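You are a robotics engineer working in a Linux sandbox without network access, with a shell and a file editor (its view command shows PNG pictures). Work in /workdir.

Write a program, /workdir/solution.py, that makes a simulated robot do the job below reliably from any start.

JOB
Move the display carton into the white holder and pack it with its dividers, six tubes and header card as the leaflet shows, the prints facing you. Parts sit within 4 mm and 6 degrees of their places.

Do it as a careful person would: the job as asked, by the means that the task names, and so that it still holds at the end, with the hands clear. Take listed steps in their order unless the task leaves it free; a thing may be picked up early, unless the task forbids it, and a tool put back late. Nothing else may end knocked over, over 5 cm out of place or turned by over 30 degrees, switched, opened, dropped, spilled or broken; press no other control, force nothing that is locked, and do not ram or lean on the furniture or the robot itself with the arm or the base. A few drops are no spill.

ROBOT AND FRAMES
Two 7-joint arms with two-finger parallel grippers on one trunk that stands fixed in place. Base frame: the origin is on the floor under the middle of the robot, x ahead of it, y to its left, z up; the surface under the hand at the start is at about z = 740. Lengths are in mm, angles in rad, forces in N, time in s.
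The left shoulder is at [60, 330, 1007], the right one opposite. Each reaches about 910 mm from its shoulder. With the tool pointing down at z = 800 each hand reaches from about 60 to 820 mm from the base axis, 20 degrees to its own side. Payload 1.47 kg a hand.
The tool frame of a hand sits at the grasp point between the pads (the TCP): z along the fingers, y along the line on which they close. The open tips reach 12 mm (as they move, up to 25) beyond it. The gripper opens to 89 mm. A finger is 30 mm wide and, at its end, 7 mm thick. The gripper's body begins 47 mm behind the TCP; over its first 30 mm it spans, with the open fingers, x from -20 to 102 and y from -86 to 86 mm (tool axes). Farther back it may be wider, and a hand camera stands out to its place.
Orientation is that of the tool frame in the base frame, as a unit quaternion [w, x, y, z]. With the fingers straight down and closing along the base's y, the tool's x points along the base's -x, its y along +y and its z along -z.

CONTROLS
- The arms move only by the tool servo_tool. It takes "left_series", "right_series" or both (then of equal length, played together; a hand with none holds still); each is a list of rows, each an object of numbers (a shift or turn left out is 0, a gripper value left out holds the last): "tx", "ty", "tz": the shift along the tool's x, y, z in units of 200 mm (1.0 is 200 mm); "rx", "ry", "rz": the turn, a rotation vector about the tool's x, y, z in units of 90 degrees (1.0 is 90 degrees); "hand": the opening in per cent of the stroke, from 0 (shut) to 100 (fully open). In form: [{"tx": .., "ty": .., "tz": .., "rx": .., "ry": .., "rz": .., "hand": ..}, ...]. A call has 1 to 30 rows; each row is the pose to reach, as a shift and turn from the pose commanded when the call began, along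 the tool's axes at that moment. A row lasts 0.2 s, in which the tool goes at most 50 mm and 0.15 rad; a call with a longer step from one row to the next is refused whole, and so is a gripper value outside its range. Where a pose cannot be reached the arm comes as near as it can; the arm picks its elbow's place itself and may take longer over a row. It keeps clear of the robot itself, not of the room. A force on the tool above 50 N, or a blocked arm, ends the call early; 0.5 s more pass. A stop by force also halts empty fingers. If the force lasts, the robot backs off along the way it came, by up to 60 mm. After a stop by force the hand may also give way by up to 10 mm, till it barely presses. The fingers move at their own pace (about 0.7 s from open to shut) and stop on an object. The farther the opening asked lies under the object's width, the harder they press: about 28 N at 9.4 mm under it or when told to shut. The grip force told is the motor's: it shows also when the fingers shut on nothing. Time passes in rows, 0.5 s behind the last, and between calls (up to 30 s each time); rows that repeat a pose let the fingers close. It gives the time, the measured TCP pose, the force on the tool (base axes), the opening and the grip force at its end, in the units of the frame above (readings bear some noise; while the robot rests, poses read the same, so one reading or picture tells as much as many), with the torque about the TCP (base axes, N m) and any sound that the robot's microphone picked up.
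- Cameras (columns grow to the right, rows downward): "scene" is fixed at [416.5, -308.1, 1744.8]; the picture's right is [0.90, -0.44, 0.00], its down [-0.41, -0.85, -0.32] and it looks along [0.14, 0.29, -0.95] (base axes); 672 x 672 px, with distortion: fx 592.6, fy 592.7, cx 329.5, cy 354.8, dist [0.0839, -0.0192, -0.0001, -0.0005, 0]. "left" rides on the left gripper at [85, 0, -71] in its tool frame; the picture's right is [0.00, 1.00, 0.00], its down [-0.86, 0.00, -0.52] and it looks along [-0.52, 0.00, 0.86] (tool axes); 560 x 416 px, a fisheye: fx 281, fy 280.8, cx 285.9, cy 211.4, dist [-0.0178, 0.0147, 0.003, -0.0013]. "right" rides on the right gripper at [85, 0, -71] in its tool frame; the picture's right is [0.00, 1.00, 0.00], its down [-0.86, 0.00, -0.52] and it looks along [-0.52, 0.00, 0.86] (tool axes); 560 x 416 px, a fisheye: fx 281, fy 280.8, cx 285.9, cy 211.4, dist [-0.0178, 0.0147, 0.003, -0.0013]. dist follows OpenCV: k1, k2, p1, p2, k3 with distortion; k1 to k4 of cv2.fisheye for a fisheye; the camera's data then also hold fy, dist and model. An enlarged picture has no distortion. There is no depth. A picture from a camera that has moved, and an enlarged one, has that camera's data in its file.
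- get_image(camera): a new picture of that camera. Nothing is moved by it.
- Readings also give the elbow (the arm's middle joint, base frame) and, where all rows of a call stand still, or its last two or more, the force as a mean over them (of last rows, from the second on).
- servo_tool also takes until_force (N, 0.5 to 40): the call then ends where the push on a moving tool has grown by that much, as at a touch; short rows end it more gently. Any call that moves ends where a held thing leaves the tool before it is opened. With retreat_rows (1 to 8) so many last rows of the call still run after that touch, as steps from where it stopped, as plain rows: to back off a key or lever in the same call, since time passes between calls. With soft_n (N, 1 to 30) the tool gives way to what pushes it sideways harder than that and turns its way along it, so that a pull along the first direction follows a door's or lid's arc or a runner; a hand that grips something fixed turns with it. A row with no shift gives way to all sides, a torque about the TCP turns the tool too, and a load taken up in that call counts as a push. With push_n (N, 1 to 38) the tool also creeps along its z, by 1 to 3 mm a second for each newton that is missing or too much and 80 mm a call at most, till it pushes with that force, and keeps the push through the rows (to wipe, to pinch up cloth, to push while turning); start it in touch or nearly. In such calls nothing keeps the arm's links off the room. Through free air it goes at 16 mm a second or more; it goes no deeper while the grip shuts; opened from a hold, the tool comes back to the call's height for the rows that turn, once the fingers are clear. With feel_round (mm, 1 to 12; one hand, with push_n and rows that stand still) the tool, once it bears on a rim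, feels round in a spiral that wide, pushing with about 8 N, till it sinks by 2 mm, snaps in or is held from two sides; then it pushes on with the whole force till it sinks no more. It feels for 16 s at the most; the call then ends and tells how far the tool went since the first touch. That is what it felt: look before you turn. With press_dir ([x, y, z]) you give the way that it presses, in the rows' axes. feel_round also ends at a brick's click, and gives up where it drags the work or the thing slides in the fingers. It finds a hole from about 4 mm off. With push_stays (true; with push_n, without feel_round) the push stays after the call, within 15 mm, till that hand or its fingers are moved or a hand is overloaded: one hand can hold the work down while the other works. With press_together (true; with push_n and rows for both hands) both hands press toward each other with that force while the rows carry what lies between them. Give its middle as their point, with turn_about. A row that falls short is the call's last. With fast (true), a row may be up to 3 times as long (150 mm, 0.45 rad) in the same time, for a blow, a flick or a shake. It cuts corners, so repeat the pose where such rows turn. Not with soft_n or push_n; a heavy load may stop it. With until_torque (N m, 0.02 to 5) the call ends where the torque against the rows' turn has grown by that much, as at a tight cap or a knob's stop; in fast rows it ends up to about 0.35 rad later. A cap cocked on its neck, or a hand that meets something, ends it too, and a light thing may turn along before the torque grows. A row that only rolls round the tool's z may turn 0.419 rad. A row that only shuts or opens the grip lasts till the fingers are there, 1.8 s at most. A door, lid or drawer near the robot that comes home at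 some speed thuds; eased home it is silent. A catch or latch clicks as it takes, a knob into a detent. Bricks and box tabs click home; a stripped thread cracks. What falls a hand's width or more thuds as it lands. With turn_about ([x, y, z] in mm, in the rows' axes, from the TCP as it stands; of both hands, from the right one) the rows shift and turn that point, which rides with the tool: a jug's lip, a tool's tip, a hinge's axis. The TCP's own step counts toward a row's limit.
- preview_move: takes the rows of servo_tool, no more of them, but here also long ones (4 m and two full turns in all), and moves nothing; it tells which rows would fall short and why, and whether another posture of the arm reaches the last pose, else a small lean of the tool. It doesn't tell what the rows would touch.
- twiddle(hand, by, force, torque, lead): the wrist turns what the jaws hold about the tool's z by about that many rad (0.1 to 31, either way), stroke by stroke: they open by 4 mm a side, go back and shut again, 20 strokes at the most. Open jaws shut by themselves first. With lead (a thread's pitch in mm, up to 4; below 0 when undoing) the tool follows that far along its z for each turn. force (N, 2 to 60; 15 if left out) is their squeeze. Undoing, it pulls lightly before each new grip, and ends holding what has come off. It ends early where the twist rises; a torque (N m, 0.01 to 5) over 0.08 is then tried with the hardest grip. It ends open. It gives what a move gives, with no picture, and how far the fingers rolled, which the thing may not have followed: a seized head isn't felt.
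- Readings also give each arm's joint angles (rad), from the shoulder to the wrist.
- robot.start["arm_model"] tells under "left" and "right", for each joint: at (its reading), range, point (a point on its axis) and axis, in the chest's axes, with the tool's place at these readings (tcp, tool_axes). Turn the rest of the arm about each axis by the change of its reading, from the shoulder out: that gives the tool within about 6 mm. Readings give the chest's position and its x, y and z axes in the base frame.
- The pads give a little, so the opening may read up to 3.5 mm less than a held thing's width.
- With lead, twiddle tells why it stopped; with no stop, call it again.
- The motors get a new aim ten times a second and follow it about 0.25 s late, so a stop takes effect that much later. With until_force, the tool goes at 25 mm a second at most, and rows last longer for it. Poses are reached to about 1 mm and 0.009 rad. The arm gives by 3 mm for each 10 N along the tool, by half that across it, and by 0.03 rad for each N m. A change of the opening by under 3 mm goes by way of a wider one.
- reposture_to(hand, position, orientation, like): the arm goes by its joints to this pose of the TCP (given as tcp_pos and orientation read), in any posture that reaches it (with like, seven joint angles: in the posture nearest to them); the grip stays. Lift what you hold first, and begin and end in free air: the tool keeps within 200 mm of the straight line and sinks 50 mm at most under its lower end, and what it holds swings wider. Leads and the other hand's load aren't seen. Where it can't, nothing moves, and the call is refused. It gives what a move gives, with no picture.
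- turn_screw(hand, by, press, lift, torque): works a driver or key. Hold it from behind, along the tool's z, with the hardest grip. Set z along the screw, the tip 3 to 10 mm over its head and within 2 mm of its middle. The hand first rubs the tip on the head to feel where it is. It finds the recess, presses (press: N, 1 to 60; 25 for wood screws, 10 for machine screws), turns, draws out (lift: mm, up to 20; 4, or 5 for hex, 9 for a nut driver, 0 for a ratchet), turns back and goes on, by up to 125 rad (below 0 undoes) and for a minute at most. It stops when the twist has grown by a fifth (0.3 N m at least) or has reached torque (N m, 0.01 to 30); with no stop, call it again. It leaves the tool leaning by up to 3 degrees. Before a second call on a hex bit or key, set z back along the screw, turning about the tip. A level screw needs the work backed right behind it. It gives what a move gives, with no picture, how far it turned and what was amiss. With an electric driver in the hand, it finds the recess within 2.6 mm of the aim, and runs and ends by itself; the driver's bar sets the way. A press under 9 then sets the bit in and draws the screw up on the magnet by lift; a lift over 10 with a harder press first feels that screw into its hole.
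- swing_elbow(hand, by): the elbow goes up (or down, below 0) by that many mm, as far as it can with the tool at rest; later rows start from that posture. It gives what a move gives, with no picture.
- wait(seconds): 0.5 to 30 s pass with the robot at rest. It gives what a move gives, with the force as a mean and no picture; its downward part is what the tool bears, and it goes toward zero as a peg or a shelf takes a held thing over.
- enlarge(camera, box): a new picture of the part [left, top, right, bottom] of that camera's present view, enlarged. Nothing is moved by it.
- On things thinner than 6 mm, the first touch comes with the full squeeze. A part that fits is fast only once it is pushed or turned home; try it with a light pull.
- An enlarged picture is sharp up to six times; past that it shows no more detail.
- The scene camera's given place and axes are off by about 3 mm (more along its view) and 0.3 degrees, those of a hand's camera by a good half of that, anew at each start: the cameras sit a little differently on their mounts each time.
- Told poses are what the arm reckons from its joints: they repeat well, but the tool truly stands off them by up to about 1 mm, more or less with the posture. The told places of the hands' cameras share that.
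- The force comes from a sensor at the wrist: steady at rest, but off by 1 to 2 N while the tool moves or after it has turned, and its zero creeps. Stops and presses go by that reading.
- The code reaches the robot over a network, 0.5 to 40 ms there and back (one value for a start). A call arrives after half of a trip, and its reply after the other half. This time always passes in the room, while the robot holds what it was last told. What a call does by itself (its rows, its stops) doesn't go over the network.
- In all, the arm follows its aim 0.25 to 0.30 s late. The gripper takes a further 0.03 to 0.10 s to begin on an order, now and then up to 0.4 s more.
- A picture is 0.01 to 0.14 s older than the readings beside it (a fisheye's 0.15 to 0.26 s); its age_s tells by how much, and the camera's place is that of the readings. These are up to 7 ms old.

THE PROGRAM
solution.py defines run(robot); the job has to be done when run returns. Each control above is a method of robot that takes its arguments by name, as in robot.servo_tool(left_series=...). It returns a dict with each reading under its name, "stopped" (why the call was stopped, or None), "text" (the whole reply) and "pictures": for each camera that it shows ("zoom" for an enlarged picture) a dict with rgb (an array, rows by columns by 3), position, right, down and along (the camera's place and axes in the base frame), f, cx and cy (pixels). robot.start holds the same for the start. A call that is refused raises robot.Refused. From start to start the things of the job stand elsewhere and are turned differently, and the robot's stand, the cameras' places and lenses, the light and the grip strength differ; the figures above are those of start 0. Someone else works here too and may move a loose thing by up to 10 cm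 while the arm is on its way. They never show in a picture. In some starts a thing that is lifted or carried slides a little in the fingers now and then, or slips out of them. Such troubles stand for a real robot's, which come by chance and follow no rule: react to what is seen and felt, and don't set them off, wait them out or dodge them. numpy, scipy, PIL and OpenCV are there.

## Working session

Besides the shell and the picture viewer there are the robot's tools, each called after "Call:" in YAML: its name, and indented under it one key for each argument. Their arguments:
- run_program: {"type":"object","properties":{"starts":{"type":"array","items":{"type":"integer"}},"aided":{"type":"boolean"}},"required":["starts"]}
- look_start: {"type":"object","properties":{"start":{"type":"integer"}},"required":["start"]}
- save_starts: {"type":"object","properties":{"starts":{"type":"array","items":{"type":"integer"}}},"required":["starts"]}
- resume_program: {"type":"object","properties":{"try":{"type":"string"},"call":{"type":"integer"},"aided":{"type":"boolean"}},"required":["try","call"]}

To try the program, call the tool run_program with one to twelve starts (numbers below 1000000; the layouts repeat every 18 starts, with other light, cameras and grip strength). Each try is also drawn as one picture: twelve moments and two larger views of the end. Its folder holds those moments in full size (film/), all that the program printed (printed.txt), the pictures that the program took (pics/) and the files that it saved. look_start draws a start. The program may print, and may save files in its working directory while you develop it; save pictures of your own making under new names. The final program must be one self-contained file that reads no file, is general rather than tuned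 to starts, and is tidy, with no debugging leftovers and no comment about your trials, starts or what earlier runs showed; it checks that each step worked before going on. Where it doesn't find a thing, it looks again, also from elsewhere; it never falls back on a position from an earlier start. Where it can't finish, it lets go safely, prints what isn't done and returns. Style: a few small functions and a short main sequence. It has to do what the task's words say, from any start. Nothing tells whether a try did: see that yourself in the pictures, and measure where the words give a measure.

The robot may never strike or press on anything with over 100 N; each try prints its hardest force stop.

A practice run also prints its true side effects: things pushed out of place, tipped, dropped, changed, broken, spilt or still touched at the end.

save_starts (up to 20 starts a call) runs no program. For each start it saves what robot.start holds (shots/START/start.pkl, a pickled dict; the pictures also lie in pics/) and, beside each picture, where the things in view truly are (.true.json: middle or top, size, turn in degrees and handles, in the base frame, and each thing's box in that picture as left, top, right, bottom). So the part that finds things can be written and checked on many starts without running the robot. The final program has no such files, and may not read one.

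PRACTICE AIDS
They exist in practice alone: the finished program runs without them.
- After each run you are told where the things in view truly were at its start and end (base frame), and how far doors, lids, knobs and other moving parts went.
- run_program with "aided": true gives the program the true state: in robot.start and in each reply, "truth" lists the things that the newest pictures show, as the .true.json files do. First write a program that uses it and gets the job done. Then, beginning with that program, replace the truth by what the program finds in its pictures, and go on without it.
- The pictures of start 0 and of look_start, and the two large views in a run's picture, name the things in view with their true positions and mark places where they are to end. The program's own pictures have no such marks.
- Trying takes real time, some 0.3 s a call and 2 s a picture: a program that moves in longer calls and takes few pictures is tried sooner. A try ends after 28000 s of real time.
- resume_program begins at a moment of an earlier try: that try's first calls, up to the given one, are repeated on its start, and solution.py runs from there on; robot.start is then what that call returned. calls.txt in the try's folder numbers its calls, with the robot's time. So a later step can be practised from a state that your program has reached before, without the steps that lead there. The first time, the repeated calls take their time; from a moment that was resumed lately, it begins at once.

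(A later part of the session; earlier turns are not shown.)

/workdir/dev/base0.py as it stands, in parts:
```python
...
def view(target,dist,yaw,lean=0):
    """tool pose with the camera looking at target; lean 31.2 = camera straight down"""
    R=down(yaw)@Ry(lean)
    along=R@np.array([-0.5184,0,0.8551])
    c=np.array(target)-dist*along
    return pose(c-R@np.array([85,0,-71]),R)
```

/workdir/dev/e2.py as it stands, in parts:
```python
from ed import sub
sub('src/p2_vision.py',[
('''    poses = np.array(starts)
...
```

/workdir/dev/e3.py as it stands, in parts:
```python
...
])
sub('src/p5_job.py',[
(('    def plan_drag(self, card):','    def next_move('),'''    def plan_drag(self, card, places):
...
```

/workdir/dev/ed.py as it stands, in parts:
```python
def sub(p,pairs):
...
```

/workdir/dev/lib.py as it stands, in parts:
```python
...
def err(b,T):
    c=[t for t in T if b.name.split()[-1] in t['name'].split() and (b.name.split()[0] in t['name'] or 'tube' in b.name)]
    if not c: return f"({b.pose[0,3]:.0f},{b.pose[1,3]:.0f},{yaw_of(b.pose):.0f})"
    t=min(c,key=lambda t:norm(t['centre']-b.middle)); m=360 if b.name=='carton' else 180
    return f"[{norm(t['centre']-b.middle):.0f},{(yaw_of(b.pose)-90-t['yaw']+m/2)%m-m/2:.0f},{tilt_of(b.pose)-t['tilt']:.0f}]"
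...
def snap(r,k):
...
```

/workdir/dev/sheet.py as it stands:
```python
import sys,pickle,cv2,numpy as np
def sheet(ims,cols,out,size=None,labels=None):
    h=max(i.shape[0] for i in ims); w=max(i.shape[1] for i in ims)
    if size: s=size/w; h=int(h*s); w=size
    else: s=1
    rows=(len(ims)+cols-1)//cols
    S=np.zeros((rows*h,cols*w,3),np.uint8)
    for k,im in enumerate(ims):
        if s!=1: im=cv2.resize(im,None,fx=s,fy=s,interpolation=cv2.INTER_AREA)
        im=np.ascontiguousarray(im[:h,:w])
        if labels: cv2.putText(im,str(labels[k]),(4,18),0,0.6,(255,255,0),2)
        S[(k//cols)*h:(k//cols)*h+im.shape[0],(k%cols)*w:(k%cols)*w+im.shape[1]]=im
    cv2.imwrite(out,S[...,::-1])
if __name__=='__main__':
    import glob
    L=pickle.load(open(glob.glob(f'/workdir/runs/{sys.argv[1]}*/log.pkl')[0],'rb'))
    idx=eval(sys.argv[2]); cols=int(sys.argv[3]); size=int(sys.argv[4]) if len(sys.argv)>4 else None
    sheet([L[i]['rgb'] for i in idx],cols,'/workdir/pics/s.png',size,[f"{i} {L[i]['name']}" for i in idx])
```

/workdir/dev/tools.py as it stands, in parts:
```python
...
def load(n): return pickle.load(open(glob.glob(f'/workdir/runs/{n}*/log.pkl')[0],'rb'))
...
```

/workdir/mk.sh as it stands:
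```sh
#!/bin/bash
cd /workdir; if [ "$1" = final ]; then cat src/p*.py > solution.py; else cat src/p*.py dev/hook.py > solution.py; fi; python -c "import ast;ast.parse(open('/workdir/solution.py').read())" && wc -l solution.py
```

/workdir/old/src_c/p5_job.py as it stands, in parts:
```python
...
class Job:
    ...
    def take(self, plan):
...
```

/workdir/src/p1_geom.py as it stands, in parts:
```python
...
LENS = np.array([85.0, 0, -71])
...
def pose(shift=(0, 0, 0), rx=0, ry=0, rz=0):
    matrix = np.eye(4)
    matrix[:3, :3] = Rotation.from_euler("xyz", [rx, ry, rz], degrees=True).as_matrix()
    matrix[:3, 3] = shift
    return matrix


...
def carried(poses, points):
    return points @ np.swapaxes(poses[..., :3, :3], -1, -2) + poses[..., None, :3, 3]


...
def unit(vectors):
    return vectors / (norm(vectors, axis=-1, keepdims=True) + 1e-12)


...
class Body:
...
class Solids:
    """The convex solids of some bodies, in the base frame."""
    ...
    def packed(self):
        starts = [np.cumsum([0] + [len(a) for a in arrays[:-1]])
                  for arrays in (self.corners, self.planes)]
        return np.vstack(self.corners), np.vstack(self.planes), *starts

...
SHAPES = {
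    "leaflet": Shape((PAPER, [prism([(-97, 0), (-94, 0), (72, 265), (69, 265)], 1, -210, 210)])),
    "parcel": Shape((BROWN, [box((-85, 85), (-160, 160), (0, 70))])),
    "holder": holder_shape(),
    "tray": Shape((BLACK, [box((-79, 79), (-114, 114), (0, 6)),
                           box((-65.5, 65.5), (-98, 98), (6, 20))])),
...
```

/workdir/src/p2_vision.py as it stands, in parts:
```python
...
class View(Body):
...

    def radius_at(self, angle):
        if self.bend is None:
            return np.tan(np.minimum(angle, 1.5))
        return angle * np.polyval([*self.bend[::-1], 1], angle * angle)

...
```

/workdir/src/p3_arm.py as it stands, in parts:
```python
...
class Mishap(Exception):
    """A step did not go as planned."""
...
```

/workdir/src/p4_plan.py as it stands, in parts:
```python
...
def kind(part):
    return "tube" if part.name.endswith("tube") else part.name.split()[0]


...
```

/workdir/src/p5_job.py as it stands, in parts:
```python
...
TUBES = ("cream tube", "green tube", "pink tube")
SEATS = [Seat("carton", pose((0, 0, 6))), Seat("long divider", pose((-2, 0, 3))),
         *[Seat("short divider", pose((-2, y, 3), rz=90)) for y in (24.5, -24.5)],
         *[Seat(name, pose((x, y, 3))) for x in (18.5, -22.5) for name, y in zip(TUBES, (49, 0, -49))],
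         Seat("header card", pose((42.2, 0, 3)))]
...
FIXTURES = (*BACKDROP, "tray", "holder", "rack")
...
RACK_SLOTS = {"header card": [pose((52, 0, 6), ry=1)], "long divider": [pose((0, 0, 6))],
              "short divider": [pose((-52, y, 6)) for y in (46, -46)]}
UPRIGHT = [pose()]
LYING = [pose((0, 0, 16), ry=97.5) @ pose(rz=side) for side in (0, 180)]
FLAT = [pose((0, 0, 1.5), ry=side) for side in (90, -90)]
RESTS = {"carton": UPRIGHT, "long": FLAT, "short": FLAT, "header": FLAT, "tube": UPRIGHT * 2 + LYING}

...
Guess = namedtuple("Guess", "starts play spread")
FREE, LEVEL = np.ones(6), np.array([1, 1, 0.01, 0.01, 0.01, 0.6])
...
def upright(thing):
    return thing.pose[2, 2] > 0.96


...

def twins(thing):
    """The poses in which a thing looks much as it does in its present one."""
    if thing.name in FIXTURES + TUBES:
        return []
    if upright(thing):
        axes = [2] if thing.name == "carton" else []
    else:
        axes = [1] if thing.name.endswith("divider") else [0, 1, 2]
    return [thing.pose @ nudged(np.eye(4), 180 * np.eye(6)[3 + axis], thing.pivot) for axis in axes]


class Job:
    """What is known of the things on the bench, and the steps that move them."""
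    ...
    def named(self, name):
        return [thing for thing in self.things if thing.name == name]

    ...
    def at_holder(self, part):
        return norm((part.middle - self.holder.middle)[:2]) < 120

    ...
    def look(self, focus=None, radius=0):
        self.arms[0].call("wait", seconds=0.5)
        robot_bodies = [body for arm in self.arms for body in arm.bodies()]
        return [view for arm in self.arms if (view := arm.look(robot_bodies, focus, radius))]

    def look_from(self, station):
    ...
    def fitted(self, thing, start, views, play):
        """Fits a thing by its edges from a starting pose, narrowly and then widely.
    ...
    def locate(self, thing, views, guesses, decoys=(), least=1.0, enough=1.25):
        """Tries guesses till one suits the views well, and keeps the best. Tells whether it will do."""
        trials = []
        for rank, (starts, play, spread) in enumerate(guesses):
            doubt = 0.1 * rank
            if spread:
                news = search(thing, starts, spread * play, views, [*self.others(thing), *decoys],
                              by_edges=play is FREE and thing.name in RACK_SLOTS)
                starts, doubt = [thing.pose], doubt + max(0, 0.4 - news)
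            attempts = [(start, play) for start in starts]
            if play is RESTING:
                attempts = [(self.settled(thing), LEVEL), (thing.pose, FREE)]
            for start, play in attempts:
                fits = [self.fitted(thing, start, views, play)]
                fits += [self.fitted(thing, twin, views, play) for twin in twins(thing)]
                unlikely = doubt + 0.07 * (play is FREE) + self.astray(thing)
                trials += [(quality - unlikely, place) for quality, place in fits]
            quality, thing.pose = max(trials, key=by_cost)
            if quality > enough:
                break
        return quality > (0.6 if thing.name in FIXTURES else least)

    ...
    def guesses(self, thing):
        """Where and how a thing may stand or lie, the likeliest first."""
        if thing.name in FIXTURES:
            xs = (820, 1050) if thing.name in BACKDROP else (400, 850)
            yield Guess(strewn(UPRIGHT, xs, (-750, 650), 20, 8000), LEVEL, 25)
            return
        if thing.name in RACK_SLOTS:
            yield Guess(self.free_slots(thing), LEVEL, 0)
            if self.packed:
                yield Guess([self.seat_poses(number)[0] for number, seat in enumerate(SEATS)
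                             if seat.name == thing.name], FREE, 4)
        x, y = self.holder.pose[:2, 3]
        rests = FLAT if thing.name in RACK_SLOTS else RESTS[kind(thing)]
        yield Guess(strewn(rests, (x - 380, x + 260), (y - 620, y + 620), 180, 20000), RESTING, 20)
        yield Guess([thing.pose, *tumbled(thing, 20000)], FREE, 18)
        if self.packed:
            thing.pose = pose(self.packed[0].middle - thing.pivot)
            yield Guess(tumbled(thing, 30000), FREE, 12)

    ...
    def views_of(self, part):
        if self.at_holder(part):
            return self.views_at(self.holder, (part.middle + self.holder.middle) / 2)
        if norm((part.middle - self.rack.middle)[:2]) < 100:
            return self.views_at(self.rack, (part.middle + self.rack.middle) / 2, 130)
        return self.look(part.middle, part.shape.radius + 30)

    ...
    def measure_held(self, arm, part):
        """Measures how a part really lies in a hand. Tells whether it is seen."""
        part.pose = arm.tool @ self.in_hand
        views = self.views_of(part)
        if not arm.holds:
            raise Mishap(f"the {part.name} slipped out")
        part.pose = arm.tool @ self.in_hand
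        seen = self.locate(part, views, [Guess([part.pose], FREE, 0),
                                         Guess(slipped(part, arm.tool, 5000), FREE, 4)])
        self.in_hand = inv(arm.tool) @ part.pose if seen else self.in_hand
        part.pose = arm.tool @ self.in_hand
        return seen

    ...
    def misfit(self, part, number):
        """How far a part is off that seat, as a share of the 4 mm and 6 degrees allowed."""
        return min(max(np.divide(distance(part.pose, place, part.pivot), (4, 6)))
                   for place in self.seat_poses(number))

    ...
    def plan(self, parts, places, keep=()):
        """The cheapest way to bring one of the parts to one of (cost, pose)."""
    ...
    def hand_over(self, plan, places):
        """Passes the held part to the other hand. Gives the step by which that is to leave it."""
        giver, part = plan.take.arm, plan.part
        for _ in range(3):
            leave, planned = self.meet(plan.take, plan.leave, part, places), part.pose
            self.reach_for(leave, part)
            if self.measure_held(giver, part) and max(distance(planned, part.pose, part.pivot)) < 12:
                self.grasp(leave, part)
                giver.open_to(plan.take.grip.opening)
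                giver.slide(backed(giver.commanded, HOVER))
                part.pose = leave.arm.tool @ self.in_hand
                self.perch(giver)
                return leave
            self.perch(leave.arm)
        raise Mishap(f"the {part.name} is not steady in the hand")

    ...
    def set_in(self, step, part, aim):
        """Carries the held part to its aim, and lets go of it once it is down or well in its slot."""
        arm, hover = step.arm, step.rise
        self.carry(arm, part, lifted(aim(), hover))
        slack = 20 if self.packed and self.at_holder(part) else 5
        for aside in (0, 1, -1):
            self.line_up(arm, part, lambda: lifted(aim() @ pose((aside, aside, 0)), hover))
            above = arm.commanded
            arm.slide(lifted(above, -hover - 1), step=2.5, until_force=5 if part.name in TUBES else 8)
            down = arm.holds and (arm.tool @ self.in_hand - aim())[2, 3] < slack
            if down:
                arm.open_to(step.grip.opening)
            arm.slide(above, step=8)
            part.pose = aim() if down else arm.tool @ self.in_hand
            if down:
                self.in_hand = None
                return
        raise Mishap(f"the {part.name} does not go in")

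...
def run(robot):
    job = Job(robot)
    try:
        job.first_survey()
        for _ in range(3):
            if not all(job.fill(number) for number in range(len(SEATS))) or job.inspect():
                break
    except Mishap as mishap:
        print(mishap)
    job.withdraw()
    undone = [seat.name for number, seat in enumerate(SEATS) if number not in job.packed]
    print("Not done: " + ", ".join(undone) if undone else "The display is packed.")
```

```bash
cd /workdir; cp -r src old/src_h; cat dev/ed.py; cd dev; export OMP_NUM_THREADS=1 OPENBLAS_NUM_THREADS=1; cat bench.py; cat t58.py; cat > t74.py <<'E'
exec(open('lib.py').read())
A={}
for d in sorted(glob.glob('/workdir/runs/019*')):
    S=pickle.load(open(d+'/snaps.pkl','rb'))
    for k,s in enumerate(S):
        if len(s['views'])!=2 or s['views'][0]['meta'].get('model')=='fisheye': continue
        b=Body(SHAPES[s['name']],s['before'],s['name'])
        if Solids([b]).packed[0][:,2].min()<790: continue
        eyes=[carried(v['pose'],LENS[None])[0] for v in s['views']]
        a=np.degrees(np.arccos(unit(eyes[0]-b.middle)@unit(eyes[1]-b.middle)))
        A.setdefault(kind(b),[]).append(int(a))
for k,v in A.items(): print(k,sorted(v))
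E
python t74.py
```

```text
def sub(p,pairs):
    p='/workdir/'+p; s=open(p).read()
    for a,b in pairs:
        if isinstance(a,tuple):
            assert s.count(a[0])==1,(p,a[0],s.count(a[0])); i=s.index(a[0]); j=s.index(a[1],i) if a[1] else len(s); s=s[:i]+b+s[j:]
        else:
            assert s.count(a)==1,(p,a,s.count(a)); s=s.replace(a,b)
    open(p,'w').write(s)
exec(open('lib.py').read())
CASES=[('014_start84',49),('014_start99',48),('020_start200',39),('020_start200',45),('020_start201',43),('020_start202',36),('020_start202',38),('020_start203',39),('020_start204',43),('020_start204',47),('020_start205',43),('020_start206',48),('020_start207',41),('014_start85',59)]
def case(r,k):
    job,b,V,s=snap(r,k); job.packed={0:job.named('carton')[0]}
    w=b.name.split(); T=[t for t in s['truth'] if w[0] in t['name'].split()]
    T=[t for t in T if all(norm(o.middle-t['centre'])>8 for o in job.others(b) if o.name==b.name)]
    t=min(T,key=lambda t:norm(t['centre']-job.holder.middle))
    return job,b,V,t
exec(open('bench.py').read())
_s=search; N=[]
def search(*a,**k):
    r=_s(*a,**k); N.append(round(float(r),2)); return r
for r,k in CASES[int(sys.argv[1])::2]:
    job,b,V,t=case(r,k); Q=[]; N.clear(); t0=time.time()
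    def q(th,*a):
        x=Job.fitted(job,th,*a); Q.append(round(float(x[0]),2)); return x
    job.fitted=q
    ok=job.locate(b,V,job.guesses(b),enough=1.45); print(r,k,b.name,ok,Q,N,'err',round(norm(b.middle-t['centre'])),round(time.time()-t0),flush=True)
tube [22, 25, 26, 31, 35, 35, 35, 36, 36, 36, 36, 36, 36, 36, 36, 36, 36, 37, 37, 37, 37, 37, 37, 37, 37, 38, 38, 38, 38, 38, 38, 38, 38, 38, 38, 38, 38, 38, 38, 38, 39, 39, 39, 39, 39, 39, 39, 39, 39, 39, 39, 39, 39, 39, 39, 39, 39, 39, 39, 39, 40, 40, 41, 42, 42, 42, 42, 43, 43, 43, 43, 43, 43, 43, 44, 44, 45, 45, 48, 48, 48, 55, 61, 69, 70, 70, 71, 75, 80, 83, 84, 84, 86, 97, 102, 103, 112, 114, 148, 151, 153, 156]
carton [44, 45, 47, 48, 49, 53, 54, 56, 58, 61, 61, 61, 92, 97, 104, 111, 116]
long [32, 32, 32, 33, 33, 33, 35, 36, 36, 37, 37, 37]
short [64, 65, 65, 65, 65, 71, 72, 72, 74, 74, 75, 75, 75, 75, 77, 78, 78, 78, 79, 79, 79, 79, 80, 81, 82]
header [51, 52, 52, 57, 57, 57, 57, 57, 58, 63, 63, 63, 64, 64, 103, 105]
```

```bash
cd /workdir/dev; export OMP_NUM_THREADS=1 OPENBLAS_NUM_THREADS=1; cat > e1.py <<'E'
from ed import sub
sub('src/p5_job.py',[
(('def twins(thing):','    if upright(thing):'),'''def twins(thing, views):
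    """The poses in which a thing looks much as in its present one, if the views can tell them apart."""
    edge_on = all(abs(view.sight(thing) @ thing.pose[:3, 0]) < 0.3 for view in views)
    if thing.name in FIXTURES + TUBES or (thing.name in RACK_SLOTS and edge_on):
        return []
'''),
('for twin in twins(thing)]','for twin in twins(thing, views)]'),
('''        rests = FLAT if thing.name in RACK_SLOTS else RESTS[kind(thing)]
''','''        rests = RESTS[kind(thing)] + UPRIGHT
'''),
('UPRIGHT * 2 + LYING}','UPRIGHT + LYING}'),
(('        """Measures how a part really lies in a hand.','        seen = self.locate(part, views, [Guess([part.pose], FREE, 0),'),'''        """Measures how a part really lies in a hand. Tells whether it is seen.
        A second view along much the same line would only falsify the depth."""
        part.pose = arm.tool @ self.in_hand
        views = sorted(self.views_of(part), key=lambda view: view.mount is not arm.mount)
        if not arm.holds:
            raise Mishap(f"the {part.name} slipped out")
        part.pose = arm.tool @ self.in_hand
        views[1:] = [view for view in views[1:] if view.sight(part) @ views[0].sight(part) < 0.88]
'''),
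('''        giver, part = plan.take.arm, plan.part
''','''        giver, part = plan.take.arm, plan.part
        self.measure_held(giver, part)
'''),
('slack = 20 if self.packed and self.at_holder(part) else 5','slack = 20 if part.name in TUBES or (self.packed and self.at_holder(part)) else 5'),
('''    undone = [seat.name for number, seat in enumerate(SEATS) if number not in job.packed]
''','''    undone = [seat.name for number, seat in enumerate(SEATS)
              if number not in job.packed or job.misfit(job.packed[number], number) > 1]
'''),
])
sub('src/p2_vision.py',[('''    def radius_at(self, angle):''','''    def sight(self, body):
        return unit(body.middle - self.eye)

    def radius_at(self, angle):''')])
E
python e1.py; cat > t75.py <<'E'
exec(open('lib.py').read())
for r,k in eval(sys.argv[1]):
    job,b,V,s=snap(r,k); Q=[]; t0=time.time(); job.packed={0:job.named('carton')[0]}
    def q(th,*a):
        x=Job.fitted(job,th,*a); Q.append(round(float(x[0]),2)); return x
    job.fitted=q
    ok=job.locate(b,V,job.guesses(b),enough=1.45); print(r,k,b.name,len(V),ok,Q,err(b,s['truth']),b.pose[:3,3],round(time.time()-t0),flush=True)
E
python t75.py "[('022_start231',45),('022_start231',54)]" & python t75.py "[('021_start208',50),('022_start216',39)]"; wait
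```

```text
021_start208 50 short divider 8 True [0.4, 0.4, 1.62] [2,-0,0] [607.58 -73.88 748.9 ] 11
022_start231 45 long divider 12 True [0.27, 1.17, 1.25, 0.21, 0.23, 1.39, 1.38, 1.38, 1.54] [4,0,1] [ 397.07 -165.1   735.87] 54
022_start216 39 long divider 12 True [0.38, 1.09, 0.5, 0.47, 1.42, 1.41, 1.37] [20,0,0] [668.17  -0.56 746.06] 52
022_start231 54 long divider 12 True [0.26, 1.22, 0.21, 0.21, 1.44, 1.43, 1.42, 1.49] [3,0,1] [ 396.83 -163.46  737.79] 48
```

```bash
cd /workdir/dev; cat > e2.py <<'E'
from ed import sub
sub('src/p5_job.py',[
('''        return [view for arm in self.arms if (view := arm.look(robot_bodies, focus, radius))]
''','''        views = [view for arm in self.arms if (view := arm.look(robot_bodies, focus, radius))]
        if not views:
            raise Mishap("no camera faces the work")
        return views
''')])
E
python e2.py; cd ..; echo '{}' > dev/cfg.json; ./mk.sh
```

```text
1750 solution.py
```

Call:
run_program:
  starts: [252,253,255,256,258,259,261,262,263,266,267,269]
  aided: true

```text
start 252: the program ran to its end; ended at 732 s after 401 calls; force stops 0; side effects: none; picture: runs/023_start252/film.png
truly, at the start (base frame, mm): display carton middle [458.0, 72.0, 773.0], turned -53.0 degrees; long divider middle [700.0, 120.0, 770.0], turned -90.0 degrees; short divider middle [648.0, 166.0, 770.0], turned -90.0 degrees; short divider middle [648.0, 74.0, 770.0], turned -90.0 degrees; display tube middle [544.0, -122.0, 805.0], turned 43.0 degrees; display tube middle [472.0, -298.0, 799.0], turned 12.0 degrees; display tube middle [704.0, -107.0, 799.0], turned 40.0 degrees; display tube middle [741.0, -241.0, 799.0], turned -49.0 degrees; display tube middle [444.0, -76.0, 799.0], turned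 179.0 degrees; display tube middle [561.0, -318.0, 767.0], turned 1.0 degrees; header card middle [753.0, 120.0, 831.0], turned -90.0 degrees
truly, at the end (base frame, mm): display carton middle [607.0, -149.0, 779.0], turned -90.0 degrees; long divider middle [605.0, -149.0, 773.0], turned -90.0 degrees; short divider middle [605.0, -173.0, 773.0], turned 1.0 degrees; short divider middle [605.0, -124.0, 773.0], turned -180.0 degrees; display tube middle [585.0, -100.0, 808.0], turned 90.0 degrees; display tube middle [626.0, -100.0, 808.0], turned 90.0 degrees; display tube middle [626.0, -149.0, 808.0], turned 90.0 degrees; display tube middle [585.0, -149.0, 808.0], turned 92.0 degrees; display tube middle [627.0, -197.0, 808.0], turned -90.0 degrees; display tube middle [585.0, -198.0, 808.0], turned -90.0 degrees; header card middle [651.0, -150.0, 834.0], turned -90.0 degrees
The display is packed.

start 253: the program ran to its end; ended at 725 s after 406 calls; force stops 0; side effects: none; picture: runs/023_start253/film.png
truly, at the start (base frame, mm): display carton middle [467.0, 220.0, 773.0], turned 148.0 degrees; long divider middle [700.0, 170.0, 770.0], turned -90.0 degrees; short divider middle [648.0, 216.0, 770.0], turned -90.0 degrees; short divider middle [648.0, 124.0, 770.0], turned -90.0 degrees; display tube middle [530.0, -376.0, 799.0], turned -143.0 degrees; display tube middle [641.0, -92.0, 805.0], turned 85.0 degrees; display tube middle [397.0, -98.0, 799.0], turned 12.0 degrees; display tube middle [708.0, -165.0, 750.0], turned 4.0 degrees; display tube middle [774.0, -281.0, 799.0], turned 82.0 degrees; display tube middle [412.0, -379.0, 799.0], turned 35.0 degrees; header card middle [753.0, 170.0, 831.0],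 turned -90.0 degrees
truly, at the end (base frame, mm): display carton middle [608.0, -99.0, 779.0], turned -90.0 degrees; long divider middle [606.0, -100.0, 773.0], turned -90.0 degrees; short divider middle [606.0, -124.0, 773.0], turned 0.0 degrees; short divider middle [606.0, -76.0, 773.0], turned 0.0 degrees; display tube middle [626.0, -50.0, 808.0], turned -90.0 degrees; display tube middle [586.0, -50.0, 808.0], turned 89.0 degrees; display tube middle [626.0, -100.0, 808.0], turned 89.0 degrees; display tube middle [585.0, -99.0, 808.0], turned 90.0 degrees; display tube middle [586.0, -149.0, 808.0], turned 89.0 degrees; display tube middle [626.0, -150.0, 808.0], turned 89.0 degrees; header card middle [651.0, -99.0, 834.0], turned -90.0 degrees
The display is packed.

start 255: the program ran to its end; ended at 669 s after 368 calls; force stops 0; side effects: none; picture: runs/023_start255/film.png
truly, at the start (base frame, mm): display carton middle [456.0, 107.0, 773.0], turned 53.0 degrees; long divider middle [700.0, 170.0, 770.0], turned -90.0 degrees; short divider middle [648.0, 216.0, 770.0], turned -90.0 degrees; short divider middle [648.0, 124.0, 770.0], turned -90.0 degrees; display tube middle [339.0, -211.0, 799.0], turned -67.0 degrees; display tube middle [452.0, -181.0, 799.0], turned 93.0 degrees; display tube middle [515.0, -269.0, 799.0], turned 164.0 degrees; display tube middle [482.0, -335.0, 799.0], turned -26.0 degrees; display tube middle [505.0, -429.0, 799.0], turned 22.0 degrees; display tube middle [728.0, -181.0, 799.0], turned 148.0 degrees; header card middle [753.0, 170.0, 831.0], turned -90.0 degrees
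truly, at the end (base frame, mm): display carton middle [608.0, -100.0, 779.0], turned -90.0 degrees; long divider middle [606.0, -99.0, 773.0], turned -90.0 degrees; short divider middle [606.0, -124.0, 773.0], turned -180.0 degrees; short divider middle [606.0, -75.0, 773.0], turned 0.0 degrees; display tube middle [586.0, -51.0, 808.0], turned 90.0 degrees; display tube middle [626.0, -51.0, 808.0], turned 89.0 degrees; display tube middle [627.0, -100.0, 808.0], turned -90.0 degrees; display tube middle [585.0, -99.0, 808.0], turned 90.0 degrees; display tube middle [626.0, -148.0, 808.0], turned 90.0 degrees; display tube middle [585.0, -149.0, 808.0], turned -90.0 degrees; header card middle [649.0, -98.0, 834.0], turned -90.0 degrees
The display is packed.

start 256: the program ran to its end; ended at 627 s after 354 calls; force stops 0; side effects: none; picture: runs/023_start256/film.png
truly, at the start (base frame, mm): display carton middle [479.0, 197.0, 773.0], turned 91.0 degrees; long divider middle [700.0, 220.0, 770.0], turned -90.0 degrees; short divider middle [648.0, 266.0, 770.0], turned -90.0 degrees; short divider middle [648.0, 174.0, 770.0], turned -90.0 degrees; display tube middle [734.0, -466.0, 799.0], turned 158.0 degrees; display tube middle [473.0, -394.0, 799.0], turned -132.0 degrees; display tube middle [477.0, -135.0, 799.0], turned 153.0 degrees; display tube middle [762.0, -393.0, 799.0], turned 100.0 degrees; display tube middle [790.0, -216.0, 799.0], turned 26.0 degrees; display tube middle [615.0, -211.0, 764.0], turned 41.0 degrees; header card middle [753.0, 220.0, 831.0], turned -90.0 degrees
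truly, at the end (base frame, mm): display carton middle [607.0, -50.0, 779.0], turned -90.0 degrees; long divider middle [605.0, -50.0, 773.0], turned -90.0 degrees; short divider middle [605.0, -75.0, 773.0], turned 1.0 degrees; short divider middle [605.0, -26.0, 773.0], turned 0.0 degrees; display tube middle [585.0, -2.0, 808.0], turned 90.0 degrees; display tube middle [625.0, -1.0, 808.0], turned -90.0 degrees; display tube middle [626.0, -50.0, 808.0], turned -90.0 degrees; display tube middle [585.0, -51.0, 808.0], turned -90.0 degrees; display tube middle [626.0, -99.0, 808.0], turned 90.0 degrees; display tube middle [586.0, -100.0, 808.0], turned 90.0 degrees; header card middle [649.0, -49.0, 834.0], turned -90.0 degrees
The display is packed.

start 258: the program ran to its end; ended at 1074 s after 597 calls; force stops 1, the hardest at 50 N; side effects: none; picture: runs/023_start258/film.png
truly, at the start (base frame, mm): display carton middle [444.0, 307.0, 773.0], turned 152.0 degrees; long divider middle [700.0, 270.0, 770.0], turned -90.0 degrees; short divider middle [648.0, 316.0, 770.0], turned -90.0 degrees; short divider middle [648.0, 224.0, 770.0], turned -90.0 degrees; display tube middle [443.0, 9.0, 799.0], turned -140.0 degrees; display tube middle [485.0, -293.0, 799.0], turned -111.0 degrees; display tube middle [539.0, 33.0, 805.0], turned -178.0 degrees; display tube middle [755.0, -247.0, 799.0], turned -126.0 degrees; display tube middle [744.0, -63.0, 749.0], turned -94.0 degrees; display tube middle [459.0, -71.0, 799.0], turned 59.0 degrees; header card middle [753.0, 270.0, 831.0], turned -90.0 degrees
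truly, at the end (base frame, mm): display carton middle [608.0, -1.0, 779.0], turned -90.0 degrees; long divider middle [606.0, -1.0, 773.0], turned 90.0 degrees; short divider middle [607.0, -26.0, 773.0], turned 0.0 degrees; short divider middle [606.0, 23.0, 773.0], turned 0.0 degrees; display tube middle [627.0, 48.0, 808.0], turned 91.0 degrees; display tube middle [586.0, 48.0, 808.0], turned -90.0 degrees; display tube middle [626.0, 0.0, 808.0], turned -90.0 degrees; display tube middle [585.0, -1.0, 808.0], turned -90.0 degrees; display tube middle [585.0, -49.0, 808.0], turned -90.0 degrees; display tube middle [627.0, -50.0, 808.0], turned 90.0 degrees; header card middle [650.0, -1.0, 834.0], turned -90.0 degrees
long divider: stopped in row 9 (left hand): the held thing left the tool; the commanded pose is now the measured one
short divider: stopped (left hand): the held thing left the tool; the commanded pose is now the measured one
short divider: stopped in row 1 (left hand): the force on the tool passed its limit at 50 N (the readings are from after the stop); the commanded pose is now the measured one
The display is packed.

start 259: the program ran to its end; ended at 812 s after 454 calls; force stops 0; side effects: none; picture: runs/023_start259/film.png
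truly, at the start (base frame, mm): display carton middle [486.0, 142.0, 773.0], turned 153.0 degrees; long divider middle [700.0, 220.0, 770.0], turned -90.0 degrees; short divider middle [648.0, 266.0, 770.0], turned -90.0 degrees; short divider middle [648.0, 174.0, 770.0], turned -90.0 degrees; display tube middle [774.0, -109.0, 749.0], turned -87.0 degrees; display tube middle [486.0, -91.0, 799.0], turned -3.0 degrees; display tube middle [767.0, -364.0, 749.0], turned 91.0 degrees; display tube middle [485.0, -326.0, 749.0], turned 77.0 degrees; display tube middle [571.0, -84.0, 805.0], turned -4.0 degrees; display tube middle [467.0, -382.0, 799.0], turned -30.0 degrees; header card middle [753.0, 220.0, 831.0], turned -90.0 degrees
truly, at the end (base frame, mm): display carton middle [608.0, -50.0, 779.0], turned -90.0 degrees; long divider middle [606.0, -50.0, 773.0], turned -90.0 degrees; short divider middle [606.0, -74.0, 773.0], turned 0.0 degrees; short divider middle [606.0, -26.0, 773.0], turned 0.0 degrees; display tube middle [586.0, 0.0, 808.0], turned 90.0 degrees; display tube middle [627.0, -1.0, 808.0], turned 90.0 degrees; display tube middle [627.0, -51.0, 808.0], turned -90.0 degrees; display tube middle [586.0, -50.0, 808.0], turned 90.0 degrees; display tube middle [627.0, -98.0, 808.0], turned 90.0 degrees; display tube middle [586.0, -99.0, 808.0], turned 90.0 degrees; header card middle [651.0, -49.0, 834.0], turned -90.0 degrees
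The display is packed.

start 261: the program ran to its end; ended at 1604 s after 760 calls; force stops 0; side effects: none; picture: runs/023_start261/film.png
truly, at the start (base frame, mm): display carton middle [365.0, 105.0, 773.0], turned 29.0 degrees; long divider middle [700.0, 270.0, 770.0], turned -90.0 degrees; short divider middle [648.0, 316.0, 770.0], turned -90.0 degrees; short divider middle [648.0, 224.0, 770.0], turned -90.0 degrees; display tube middle [760.0, -37.0, 799.0], turned 178.0 degrees; display tube middle [424.0, -175.0, 799.0], turned 19.0 degrees; display tube middle [745.0, -116.0, 799.0], turned 167.0 degrees; display tube middle [475.0, -334.0, 799.0], turned 77.0 degrees; display tube middle [724.0, -381.0, 799.0], turned 32.0 degrees; display tube middle [443.0, -88.0, 799.0], turned 70.0 degrees; header card middle [753.0, 270.0, 831.0], turned -90.0 degrees
truly, at the end (base frame, mm): display carton middle [606.0, -1.0, 779.0], turned -90.0 degrees; long divider middle [603.0, -1.0, 773.0], turned -90.0 degrees; short divider middle [603.0, -26.0, 773.0], turned 0.0 degrees; short divider middle [603.0, 24.0, 773.0], turned 2.0 degrees; display tube middle [580.0, 49.0, 808.0], turned -88.0 degrees; display tube middle [620.0, 50.0, 808.0], turned 93.0 degrees; display tube middle [583.0, -1.0, 808.0], turned -89.0 degrees; display tube middle [624.0, -1.0, 808.0], turned 91.0 degrees; display tube middle [583.0, -50.0, 808.0], turned 90.0 degrees; display tube middle [622.0, -50.0, 808.0], turned 88.0 degrees; header card middle [649.0, -2.0, 834.0], turned -90.0 degrees
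green tube: stopped in row 10 (right hand): the held thing left the tool; the commanded pose is now the measured one
header card: stopped (left hand): the held thing left the tool; the commanded pose is now the measured one
header card: the header card is not steady in the hand
cream tube: no way to get at the cream tube
cream tube: no way to get at the cream tube
cream tube: no way to get at the cream tube
cream tube: no way to get at the cream tube
cream tube: no way to get at the cream tube
cream tube: no way to get at the cream tube
cream tube: no way to get at the cream tube
cream tube: no way to get at the cream tube
cream tube: no way to get at the cream tube
cream tube: no way to get at the cream tube
cream tube: no way to get at the cream tube
cream tube: no way to get at the cream tube
cream tube: no way to get at the cream tube
cream tube: no way to get at the cream tube
Not done: cream tube

start 262: the program ran to its end; ended at 728 s after 417 calls; force stops 0; side effects: none; picture: runs/023_start262/film.png
truly, at the start (base frame, mm): display carton middle [425.0, 144.0, 773.0], turned -146.0 degrees; long divider middle [700.0, 220.0, 770.0], turned -90.0 degrees; short divider middle [648.0, 266.0, 770.0], turned -90.0 degrees; short divider middle [648.0, 174.0, 770.0], turned -90.0 degrees; display tube middle [774.0, -122.0, 749.0], turned -8.0 degrees; display tube middle [776.0, -362.0, 799.0], turned 32.0 degrees; display tube middle [438.0, -51.0, 799.0], turned -145.0 degrees; display tube middle [562.0, -144.0, 805.0], turned -71.0 degrees; display tube middle [595.0, -42.0, 805.0], turned 36.0 degrees; display tube middle [652.0, -487.0, 799.0], turned -54.0 degrees; header card middle [753.0, 220.0, 831.0], turned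 -90.0 degrees
truly, at the end (base frame, mm): display carton middle [608.0, -50.0, 779.0], turned -90.0 degrees; long divider middle [606.0, -50.0, 773.0], turned -90.0 degrees; short divider middle [606.0, -74.0, 773.0], turned 0.0 degrees; short divider middle [606.0, -25.0, 773.0], turned 0.0 degrees; display tube middle [586.0, 0.0, 808.0], turned 90.0 degrees; display tube middle [627.0, -1.0, 808.0], turned 90.0 degrees; display tube middle [627.0, -50.0, 808.0], turned -90.0 degrees; display tube middle [586.0, -49.0, 808.0], turned -90.0 degrees; display tube middle [628.0, -99.0, 808.0], turned 90.0 degrees; display tube middle [586.0, -99.0, 808.0], turned 90.0 degrees; header card middle [650.0, -49.0, 834.0], turned -90.0 degrees
The display is packed.

start 263: the program ran to its end; ended at 627 s after 372 calls; force stops 0; side effects: none; picture: runs/023_start263/film.png
truly, at the start (base frame, mm): display carton middle [483.0, 214.0, 773.0], turned -6.0 degrees; long divider middle [700.0, 170.0, 770.0], turned -90.0 degrees; short divider middle [648.0, 216.0, 770.0], turned -90.0 degrees; short divider middle [648.0, 124.0, 770.0], turned -90.0 degrees; display tube middle [460.0, -21.0, 799.0], turned 10.0 degrees; display tube middle [756.0, -208.0, 799.0], turned 22.0 degrees; display tube middle [437.0, -199.0, 799.0], turned 87.0 degrees; display tube middle [708.0, -522.0, 799.0], turned 95.0 degrees; display tube middle [465.0, -413.0, 749.0], turned 94.0 degrees; display tube middle [513.0, -274.0, 799.0], turned -6.0 degrees; header card middle [753.0, 170.0, 831.0], turned -90.0 degrees
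truly, at the end (base frame, mm): display carton middle [607.0, -101.0, 779.0], turned -90.0 degrees; long divider middle [606.0, -101.0, 773.0], turned -90.0 degrees; short divider middle [606.0, -125.0, 773.0], turned 0.0 degrees; short divider middle [605.0, -76.0, 773.0], turned 0.0 degrees; display tube middle [626.0, -51.0, 808.0], turned 90.0 degrees; display tube middle [586.0, -52.0, 808.0], turned 90.0 degrees; display tube middle [627.0, -100.0, 808.0], turned 90.0 degrees; display tube middle [585.0, -101.0, 808.0], turned -89.0 degrees; display tube middle [585.0, -150.0, 808.0], turned 91.0 degrees; display tube middle [627.0, -150.0, 808.0], turned 90.0 degrees; header card middle [650.0, -101.0, 834.0], turned -89.0 degrees
The display is packed.

start 266: the program ran to its end; ended at 701 s after 402 calls; force stops 0; side effects: none; picture: runs/023_start266/film.png
truly, at the start (base frame, mm): display carton middle [502.0, 342.0, 773.0], turned 66.0 degrees; long divider middle [750.0, 270.0, 770.0], turned -90.0 degrees; short divider middle [698.0, 316.0, 770.0], turned -90.0 degrees; short divider middle [698.0, 224.0, 770.0], turned -90.0 degrees; display tube middle [634.0, -200.0, 805.0], turned -124.0 degrees; display tube middle [818.0, 4.0, 799.0], turned -51.0 degrees; display tube middle [672.0, -169.0, 767.0], turned -163.0 degrees; display tube middle [776.0, -376.0, 799.0], turned -5.0 degrees; display tube middle [730.0, -104.0, 805.0], turned -8.0 degrees; display tube middle [501.0, -15.0, 799.0], turned 59.0 degrees; header card middle [803.0, 270.0, 831.0], turned -90.0 degrees
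truly, at the end (base frame, mm): display carton middle [657.0, 1.0, 779.0], turned -90.0 degrees; long divider middle [655.0, 1.0, 773.0], turned -90.0 degrees; short divider middle [656.0, -24.0, 773.0], turned 0.0 degrees; short divider middle [655.0, 25.0, 773.0], turned 0.0 degrees; display tube middle [675.0, 50.0, 808.0], turned -90.0 degrees; display tube middle [635.0, 49.0, 808.0], turned -90.0 degrees; display tube middle [635.0, -1.0, 808.0], turned 90.0 degrees; display tube middle [676.0, 0.0, 808.0], turned 90.0 degrees; display tube middle [676.0, -49.0, 808.0], turned 90.0 degrees; display tube middle [634.0, -48.0, 808.0], turned 90.0 degrees; header card middle [699.0, 0.0, 834.0], turned -90.0 degrees
The display is packed.

start 267: the program ran to its end; ended at 971 s after 565 calls; force stops 0; side effects: none; picture: runs/023_start267/film.png
truly, at the start (base frame, mm): display carton middle [534.0, 382.0, 773.0], turned -147.0 degrees; long divider middle [750.0, 270.0, 770.0], turned -90.0 degrees; short divider middle [698.0, 316.0, 770.0], turned -90.0 degrees; short divider middle [698.0, 224.0, 770.0], turned -90.0 degrees; display tube middle [598.0, 194.0, 749.0], turned -172.0 degrees; display tube middle [780.0, -11.0, 799.0], turned 12.0 degrees; display tube middle [545.0, -89.0, 799.0], turned 32.0 degrees; display tube middle [657.0, -101.0, 768.0], turned -151.0 degrees; display tube middle [663.0, -470.0, 749.0], turned 4.0 degrees; display tube middle [500.0, -293.0, 799.0], turned -73.0 degrees; header card middle [803.0, 270.0, 831.0], turned -90.0 degrees
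truly, at the end (base frame, mm): display carton middle [658.0, 1.0, 779.0], turned -90.0 degrees; long divider middle [656.0, 0.0, 773.0], turned 90.0 degrees; short divider middle [656.0, -24.0, 773.0], turned 0.0 degrees; short divider middle [655.0, 25.0, 773.0], turned 0.0 degrees; display tube middle [636.0, 49.0, 808.0], turned -90.0 degrees; display tube middle [677.0, 50.0, 808.0], turned 90.0 degrees; display tube middle [677.0, 0.0, 808.0], turned 90.0 degrees; display tube middle [636.0, 1.0, 808.0], turned 90.0 degrees; display tube middle [635.0, -48.0, 808.0], turned -90.0 degrees; display tube middle [676.0, -49.0, 808.0], turned 90.0 degrees; header card middle [700.0, 0.0, 834.0], turned -90.0 degrees
carton: stopped in row 9 (left hand): the held thing left the tool; the commanded pose is now the measured one
long divider: stopped in row 9 (left hand): the held thing left the tool; the commanded pose is now the measured one
The display is packed.

start 269: the program ran to its end; ended at 678 s after 391 calls; force stops 0; side effects: none; picture: runs/023_start269/film.png
truly, at the start (base frame, mm): display carton middle [464.0, 119.0, 773.0], turned -92.0 degrees; long divider middle [700.0, 170.0, 770.0], turned -90.0 degrees; short divider middle [648.0, 216.0, 770.0], turned -90.0 degrees; short divider middle [648.0, 124.0, 770.0], turned -90.0 degrees; display tube middle [530.0, -439.0, 799.0], turned -35.0 degrees; display tube middle [784.0, -228.0, 799.0], turned -138.0 degrees; display tube middle [601.0, -54.0, 805.0], turned 57.0 degrees; display tube middle [761.0, -149.0, 799.0], turned -91.0 degrees; display tube middle [415.0, -349.0, 799.0], turned 177.0 degrees; display tube middle [662.0, -200.0, 805.0], turned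 43.0 degrees; header card middle [753.0, 170.0, 831.0], turned -90.0 degrees
truly, at the end (base frame, mm): display carton middle [608.0, -100.0, 779.0], turned -90.0 degrees; long divider middle [606.0, -100.0, 773.0], turned -90.0 degrees; short divider middle [606.0, -124.0, 773.0], turned 0.0 degrees; short divider middle [606.0, -76.0, 773.0], turned 0.0 degrees; display tube middle [627.0, -51.0, 808.0], turned 90.0 degrees; display tube middle [586.0, -51.0, 808.0], turned 90.0 degrees; display tube middle [627.0, -100.0, 808.0], turned 90.0 degrees; display tube middle [585.0, -99.0, 808.0], turned -90.0 degrees; display tube middle [627.0, -149.0, 808.0], turned -90.0 degrees; display tube middle [585.0, -149.0, 808.0], turned 90.0 degrees; header card middle [649.0, -99.0, 834.0], turned -90.0 degrees
The display is packed.
```

```bash
cd /workdir; grep -v "route\|see#[0-9] \|see#[12][0-9] " runs/023_start261/dbg.txt | sed 's/  */ /g; s/the commanded pose is now the measured one//' | cut -c1-190 | awk '/PLAN 10->10/{f=1} f' | head -75
```

```text
[338 613s] PLAN 10->10 L header card c41 w2 [752.9 270.2 745.3] y0.2 t1.1 lean 15/15 cpu 6
[348 639s] see#66 header card ok [1.71] [752.9 271.1 745.3] y0.0 t1.0 moved 1.0/0.2 ERR[ 1.3 1.3 -0.7] y0.0 t0.0
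[351 642s] misfit 10 72.78
[354 646s] grasp left gap 2.3 extra 0.2 F [-2.9, 0.1, 1.2]
[358 653s] sound: thud
[359 654s] stopped: stopped (left hand): the held thing left the tool; 
[359 654s] MISHAP stopped (left hand): the held thing left the tool; 
[359 654s] LET GO
[360 656s] SURVEY
[384 678s] low [('header card', 0.21, 130804)] GONE ['header card']
[384 678s] see#67 header card ok [0.41, 0.63, 0.58, 0.54, 0.54, 1.24, 1.27, 0.36, 0.58, 1.7, 1.74, 0.78, 0.74] [812.8 -10. 741.3] y-0.1 t68.9 moved 1004.9/68.9 ERR[ 0.5 0. -0.2] y-0.1 t-0.1
[384 678s] PLAN 10->10 R+ header card c351 w2 [812.8 -10. 741.3] y-0.1 t68.9 lean 53/15 cpu 9
[391 715s] see#68 header card ok [1.78, 1.76, 0.89, 0.75] [815.3 -10.5 740.6] y0.1 t69.1 moved 2.6/0.2 ERR[ 2.9 -0.7 -1.2] y0.1 t0.1
[394 720s] misfit 10 26.99
[397 727s] grasp right gap 9.7 extra -0.2 F [-0.4, -0.6, 2.0]
[401 731s] see#69 header card ok [1.83, 1.87, 0.92, 0.86] [653.7 -14.3 827.3] y-179.8 t102.3 moved 12.9/167.4 ERR[ 0.4 -1.3 0.1] y0.2 t24.3
[412 749s] see#70 header card ok [1.47] [401.4 -35.3 838.1] y180.0 t47.8 moved 3.7/2.3 ERR[0.3 1.6 8.2] y-0.0 t-82.2
[415 756s] grasp left gap 2.1 extra 0.1 F [0.2, -0.1, 0.4]
[428 778s] see#71 header card ok [0.87, 1.24] [650.7 -0.6 863. ] y-0.2 t4.4 moved 37.2/4.4 ERR[ 1.7 -3.2 50.8] y-0.2 t-171.6
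[436 789s] see#72 header card ok [1.26, 1.32] [652. -2.2 861.5] y-0.1 t0.7 moved 18.2/0.8 ERR[-0.2 -0.3 51.5] y-0.1 t-178.3
[440 796s] see#73 header card ok [1.27, 1.27] [654.3 -1.5 861.1] y-0.2 t0.7 moved 18.7/0.5 ERR[ 1.2 1.5 51.1] y-0.2 t-178.3
[444 803s] see#74 header card ok [1.19, 1.31] [655.9 -1.5 860.8] y0.1 t1.2 moved 17.5/0.4 ERR[ 1. 1.6 50.8] y0.1 t-177.8
[445 808s] MISHAP the header card is not steady in the hand
[445 808s] PUT AWAY
[445 808s] LET GO
[446 810s] slide {'step': 5, 'until_force': 4} off [ -4.7 2.6 163.7] 1.1 F [ 0.1 -0.1 -0.4] gap 2.1
[448 813s] SURVEY
[472 836s] low [('header card', 0.4, 92315)] GONE ['header card']
[472 836s] see#75 header card ok [0.41, 0.77, 0.52, 0.34, 0.46, 0.34, 0.99, 0.62, 0.53, 0.55, 1.75, 0.77, 0.85, 0.81, 1.75, 0.77, 0.85, 0.81] [654.3 -0.6 916.3] y-179.9 t179.8 moved 992.8/18
[472 836s] PLAN 10->10 L+ header card c299 w2 [654.3 -0.6 916.3] y-179.9 t179.8 lean 60/15 cpu 12
[478 873s] see#76 header card ok [1.85, 1.0, 1.02, 1.03] [654.4 -0.9 916.4] y-179.9 t179.9 moved 0.3/0.2 ERR[ 0.3 -0.7 0.4] y0.1 t-0.1
[481 877s] low [('green tube', 0.43, 1771)] []
[481 877s] misfit 10 30.00
[484 884s] grasp left gap 2.1 extra 0.5 F [-0.1, 0.1, 0.0]
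[488 887s] see#77 header card ok [1.84, 0.98, 1.18, 1.14] [653.5 -1.6 993.1] y179.8 t179.5 moved 0.7/0.4 ERR[ 0. -1.2 1.1] y-0.2 t-0.5
[498 908s] see#78 header card ok [1.48] [399.6 63.3 888.5] y179.9 t67.0 moved 0.6/0.3 ERR[1.1 0.1 6.7] y0.9 t-5.0
[501 915s] grasp right gap 2.1 extra -0.6 F [-0.2, 0.2, 0.0]
[514 936s] see#79 header card ok [1.65] [647.5 -0.9 817. ] y0.4 t4.8 moved 10.8/5.2 ERR[-0.1 0.3 0.7] y0.4 t-0.2
[518 940s] see#80 header card ok [1.77] [648.5 -1.1 824.8] y0.0 t0.1 moved 1.0/0.2 ERR[ 0.4 -0. 0.8] y0.0 t0.1
[525 954s] see#81 header card ok [1.65] [649. -1.2 749.6] y0.1 t0.1 moved 1.1/0.2 ERR[-0.1 0.6 0.6] y0.1 t0.1
[525 954s] misfit 10 0.28
[534 966s] see#82 cream tube ok [1.62] [620.6 49.3 749.2] y-176.5 t0.2 moved 3.8/3.2 ERR[ 0.7 -0.8 0.2] y0.5 t0.2
[534 966s] misfit 4 1.04
[534 966s] see#83 green tube ok [1.51] [624.2 -1.2 749.1] y-178.7 t0.2 moved 1.0/1.1 ERR[ 0.3 -0.3 0.1] y0.3 t0.2
[534 966s] misfit 5 0.21
[534 966s] see#84 pink tube ok [1.57] [623.1 -49.4 749. ] y-2.5 t0.2 moved 1.8/3.0 ERR[1.2 0.5 0. ] y-0.5 t0.2
[534 966s] misfit 6 0.41
[534 966s] see#85 cream tube ok [1.66] [580.2 48.6 749.3] y2.6 t0.2 moved 4.0/2.4 ERR[ 0.3 -0.5 0.3] y0.6 t0.2
[534 966s] misfit 7 0.87
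[534 966s] see#86 green tube ok [1.6] [583.9 -1.2 749.2] y-178.5 t0.2 moved 0.8/1.4 ERR[ 1. -0.3 0.2] y0.5 t0.2
[534 966s] misfit 8 0.25
[534 966s] see#87 pink tube ok [1.67] [583.8 -50.1 749.1] y-0.1 t0.2 moved 0.9/0.3 ERR[ 0.9 -0.2 0.1] y-0.1 t0.2
[534 966s] misfit 9 0.15
[534 966s] see#88 header card ok [1.71] [649.3 -1.7 749.6] y-0.0 t0.1 moved 0.5/0.2 ERR[0.2 0.1 0.6] y-0.0 t0.1
[534 966s] misfit 10 0.38
[534 966s] MISHAP no way to get at the cream tube
[534 966s] LET GO
[534 966s] SURVEY
[550 996s] see#89 cream tube ok [1.47, 1.53] [620.3 49.3 749.3] y2.5 t0.0 moved 974.0/2.5 ERR[ 0.4 -0.7 0.3] y-0.5 t0.0
[550 996s] MISHAP no way to get at the cream tube
[550 996s] LET GO
[550 996s] SURVEY
[566 1036s] see#90 cream tube ok [0.64, 0.91, 1.06, 1.48] [620.4 49.4 749.5] y-177.5 t0.0 moved 974.2/177.5 ERR[ 0.4 -0.7 0.5] y-0.5 t0.0
[566 1036s] MISHAP no way to get at the cream tube
[566 1036s] LET GO
[566 1036s] SURVEY
[582 1083s] see#91 cream tube ok [1.53, 1.53] [620.4 49.3 749.2] y-177.5 t0.0 moved 974.0/177.5 ERR[ 0.4 -0.7 0.2] y-0.5 t0.0
[582 1083s] MISHAP no way to get at the cream tube
[582 1083s] LET GO
[582 1083s] SURVEY
[598 1124s] see#92 cream tube FAIL [0.84, 0.97, 1.05, 0.95] [630.5 -8.7 765.9] y-177.7 t39.4 moved 979.1/176.8 ERR[ 5.7 -21.5 3.5] y-0.7 t39.4
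[598 1124s] see#93 cream tube FAIL [0.7, 1.08, 1.19, 1.19] [566.7 -58.8 765. ] y-170.3 t97.5 moved 938.0/173.6 ERR[ 2.4 1.1 -50.7] y11.7 t97.5
[598 1124s] see#94 cream tube FAIL [0.96, 0.87, 1.01, 1.17] [605. -75.4 765. ] y-126.6 t97.5 moved 947.5/145.5 ERR[ 17.8 21.5 -50.7] y55.4 t97.5
[604 1159s] see#95 cream tube ok [1.41, 1.47] [620.4 49.3 749.3] y2.5 t0.0 moved 974.0/2.5 ERR[ 0.4 -0.7 0.3] y-0.5 t0.0
[604 1159s] MISHAP no way to get at the cream tube
```

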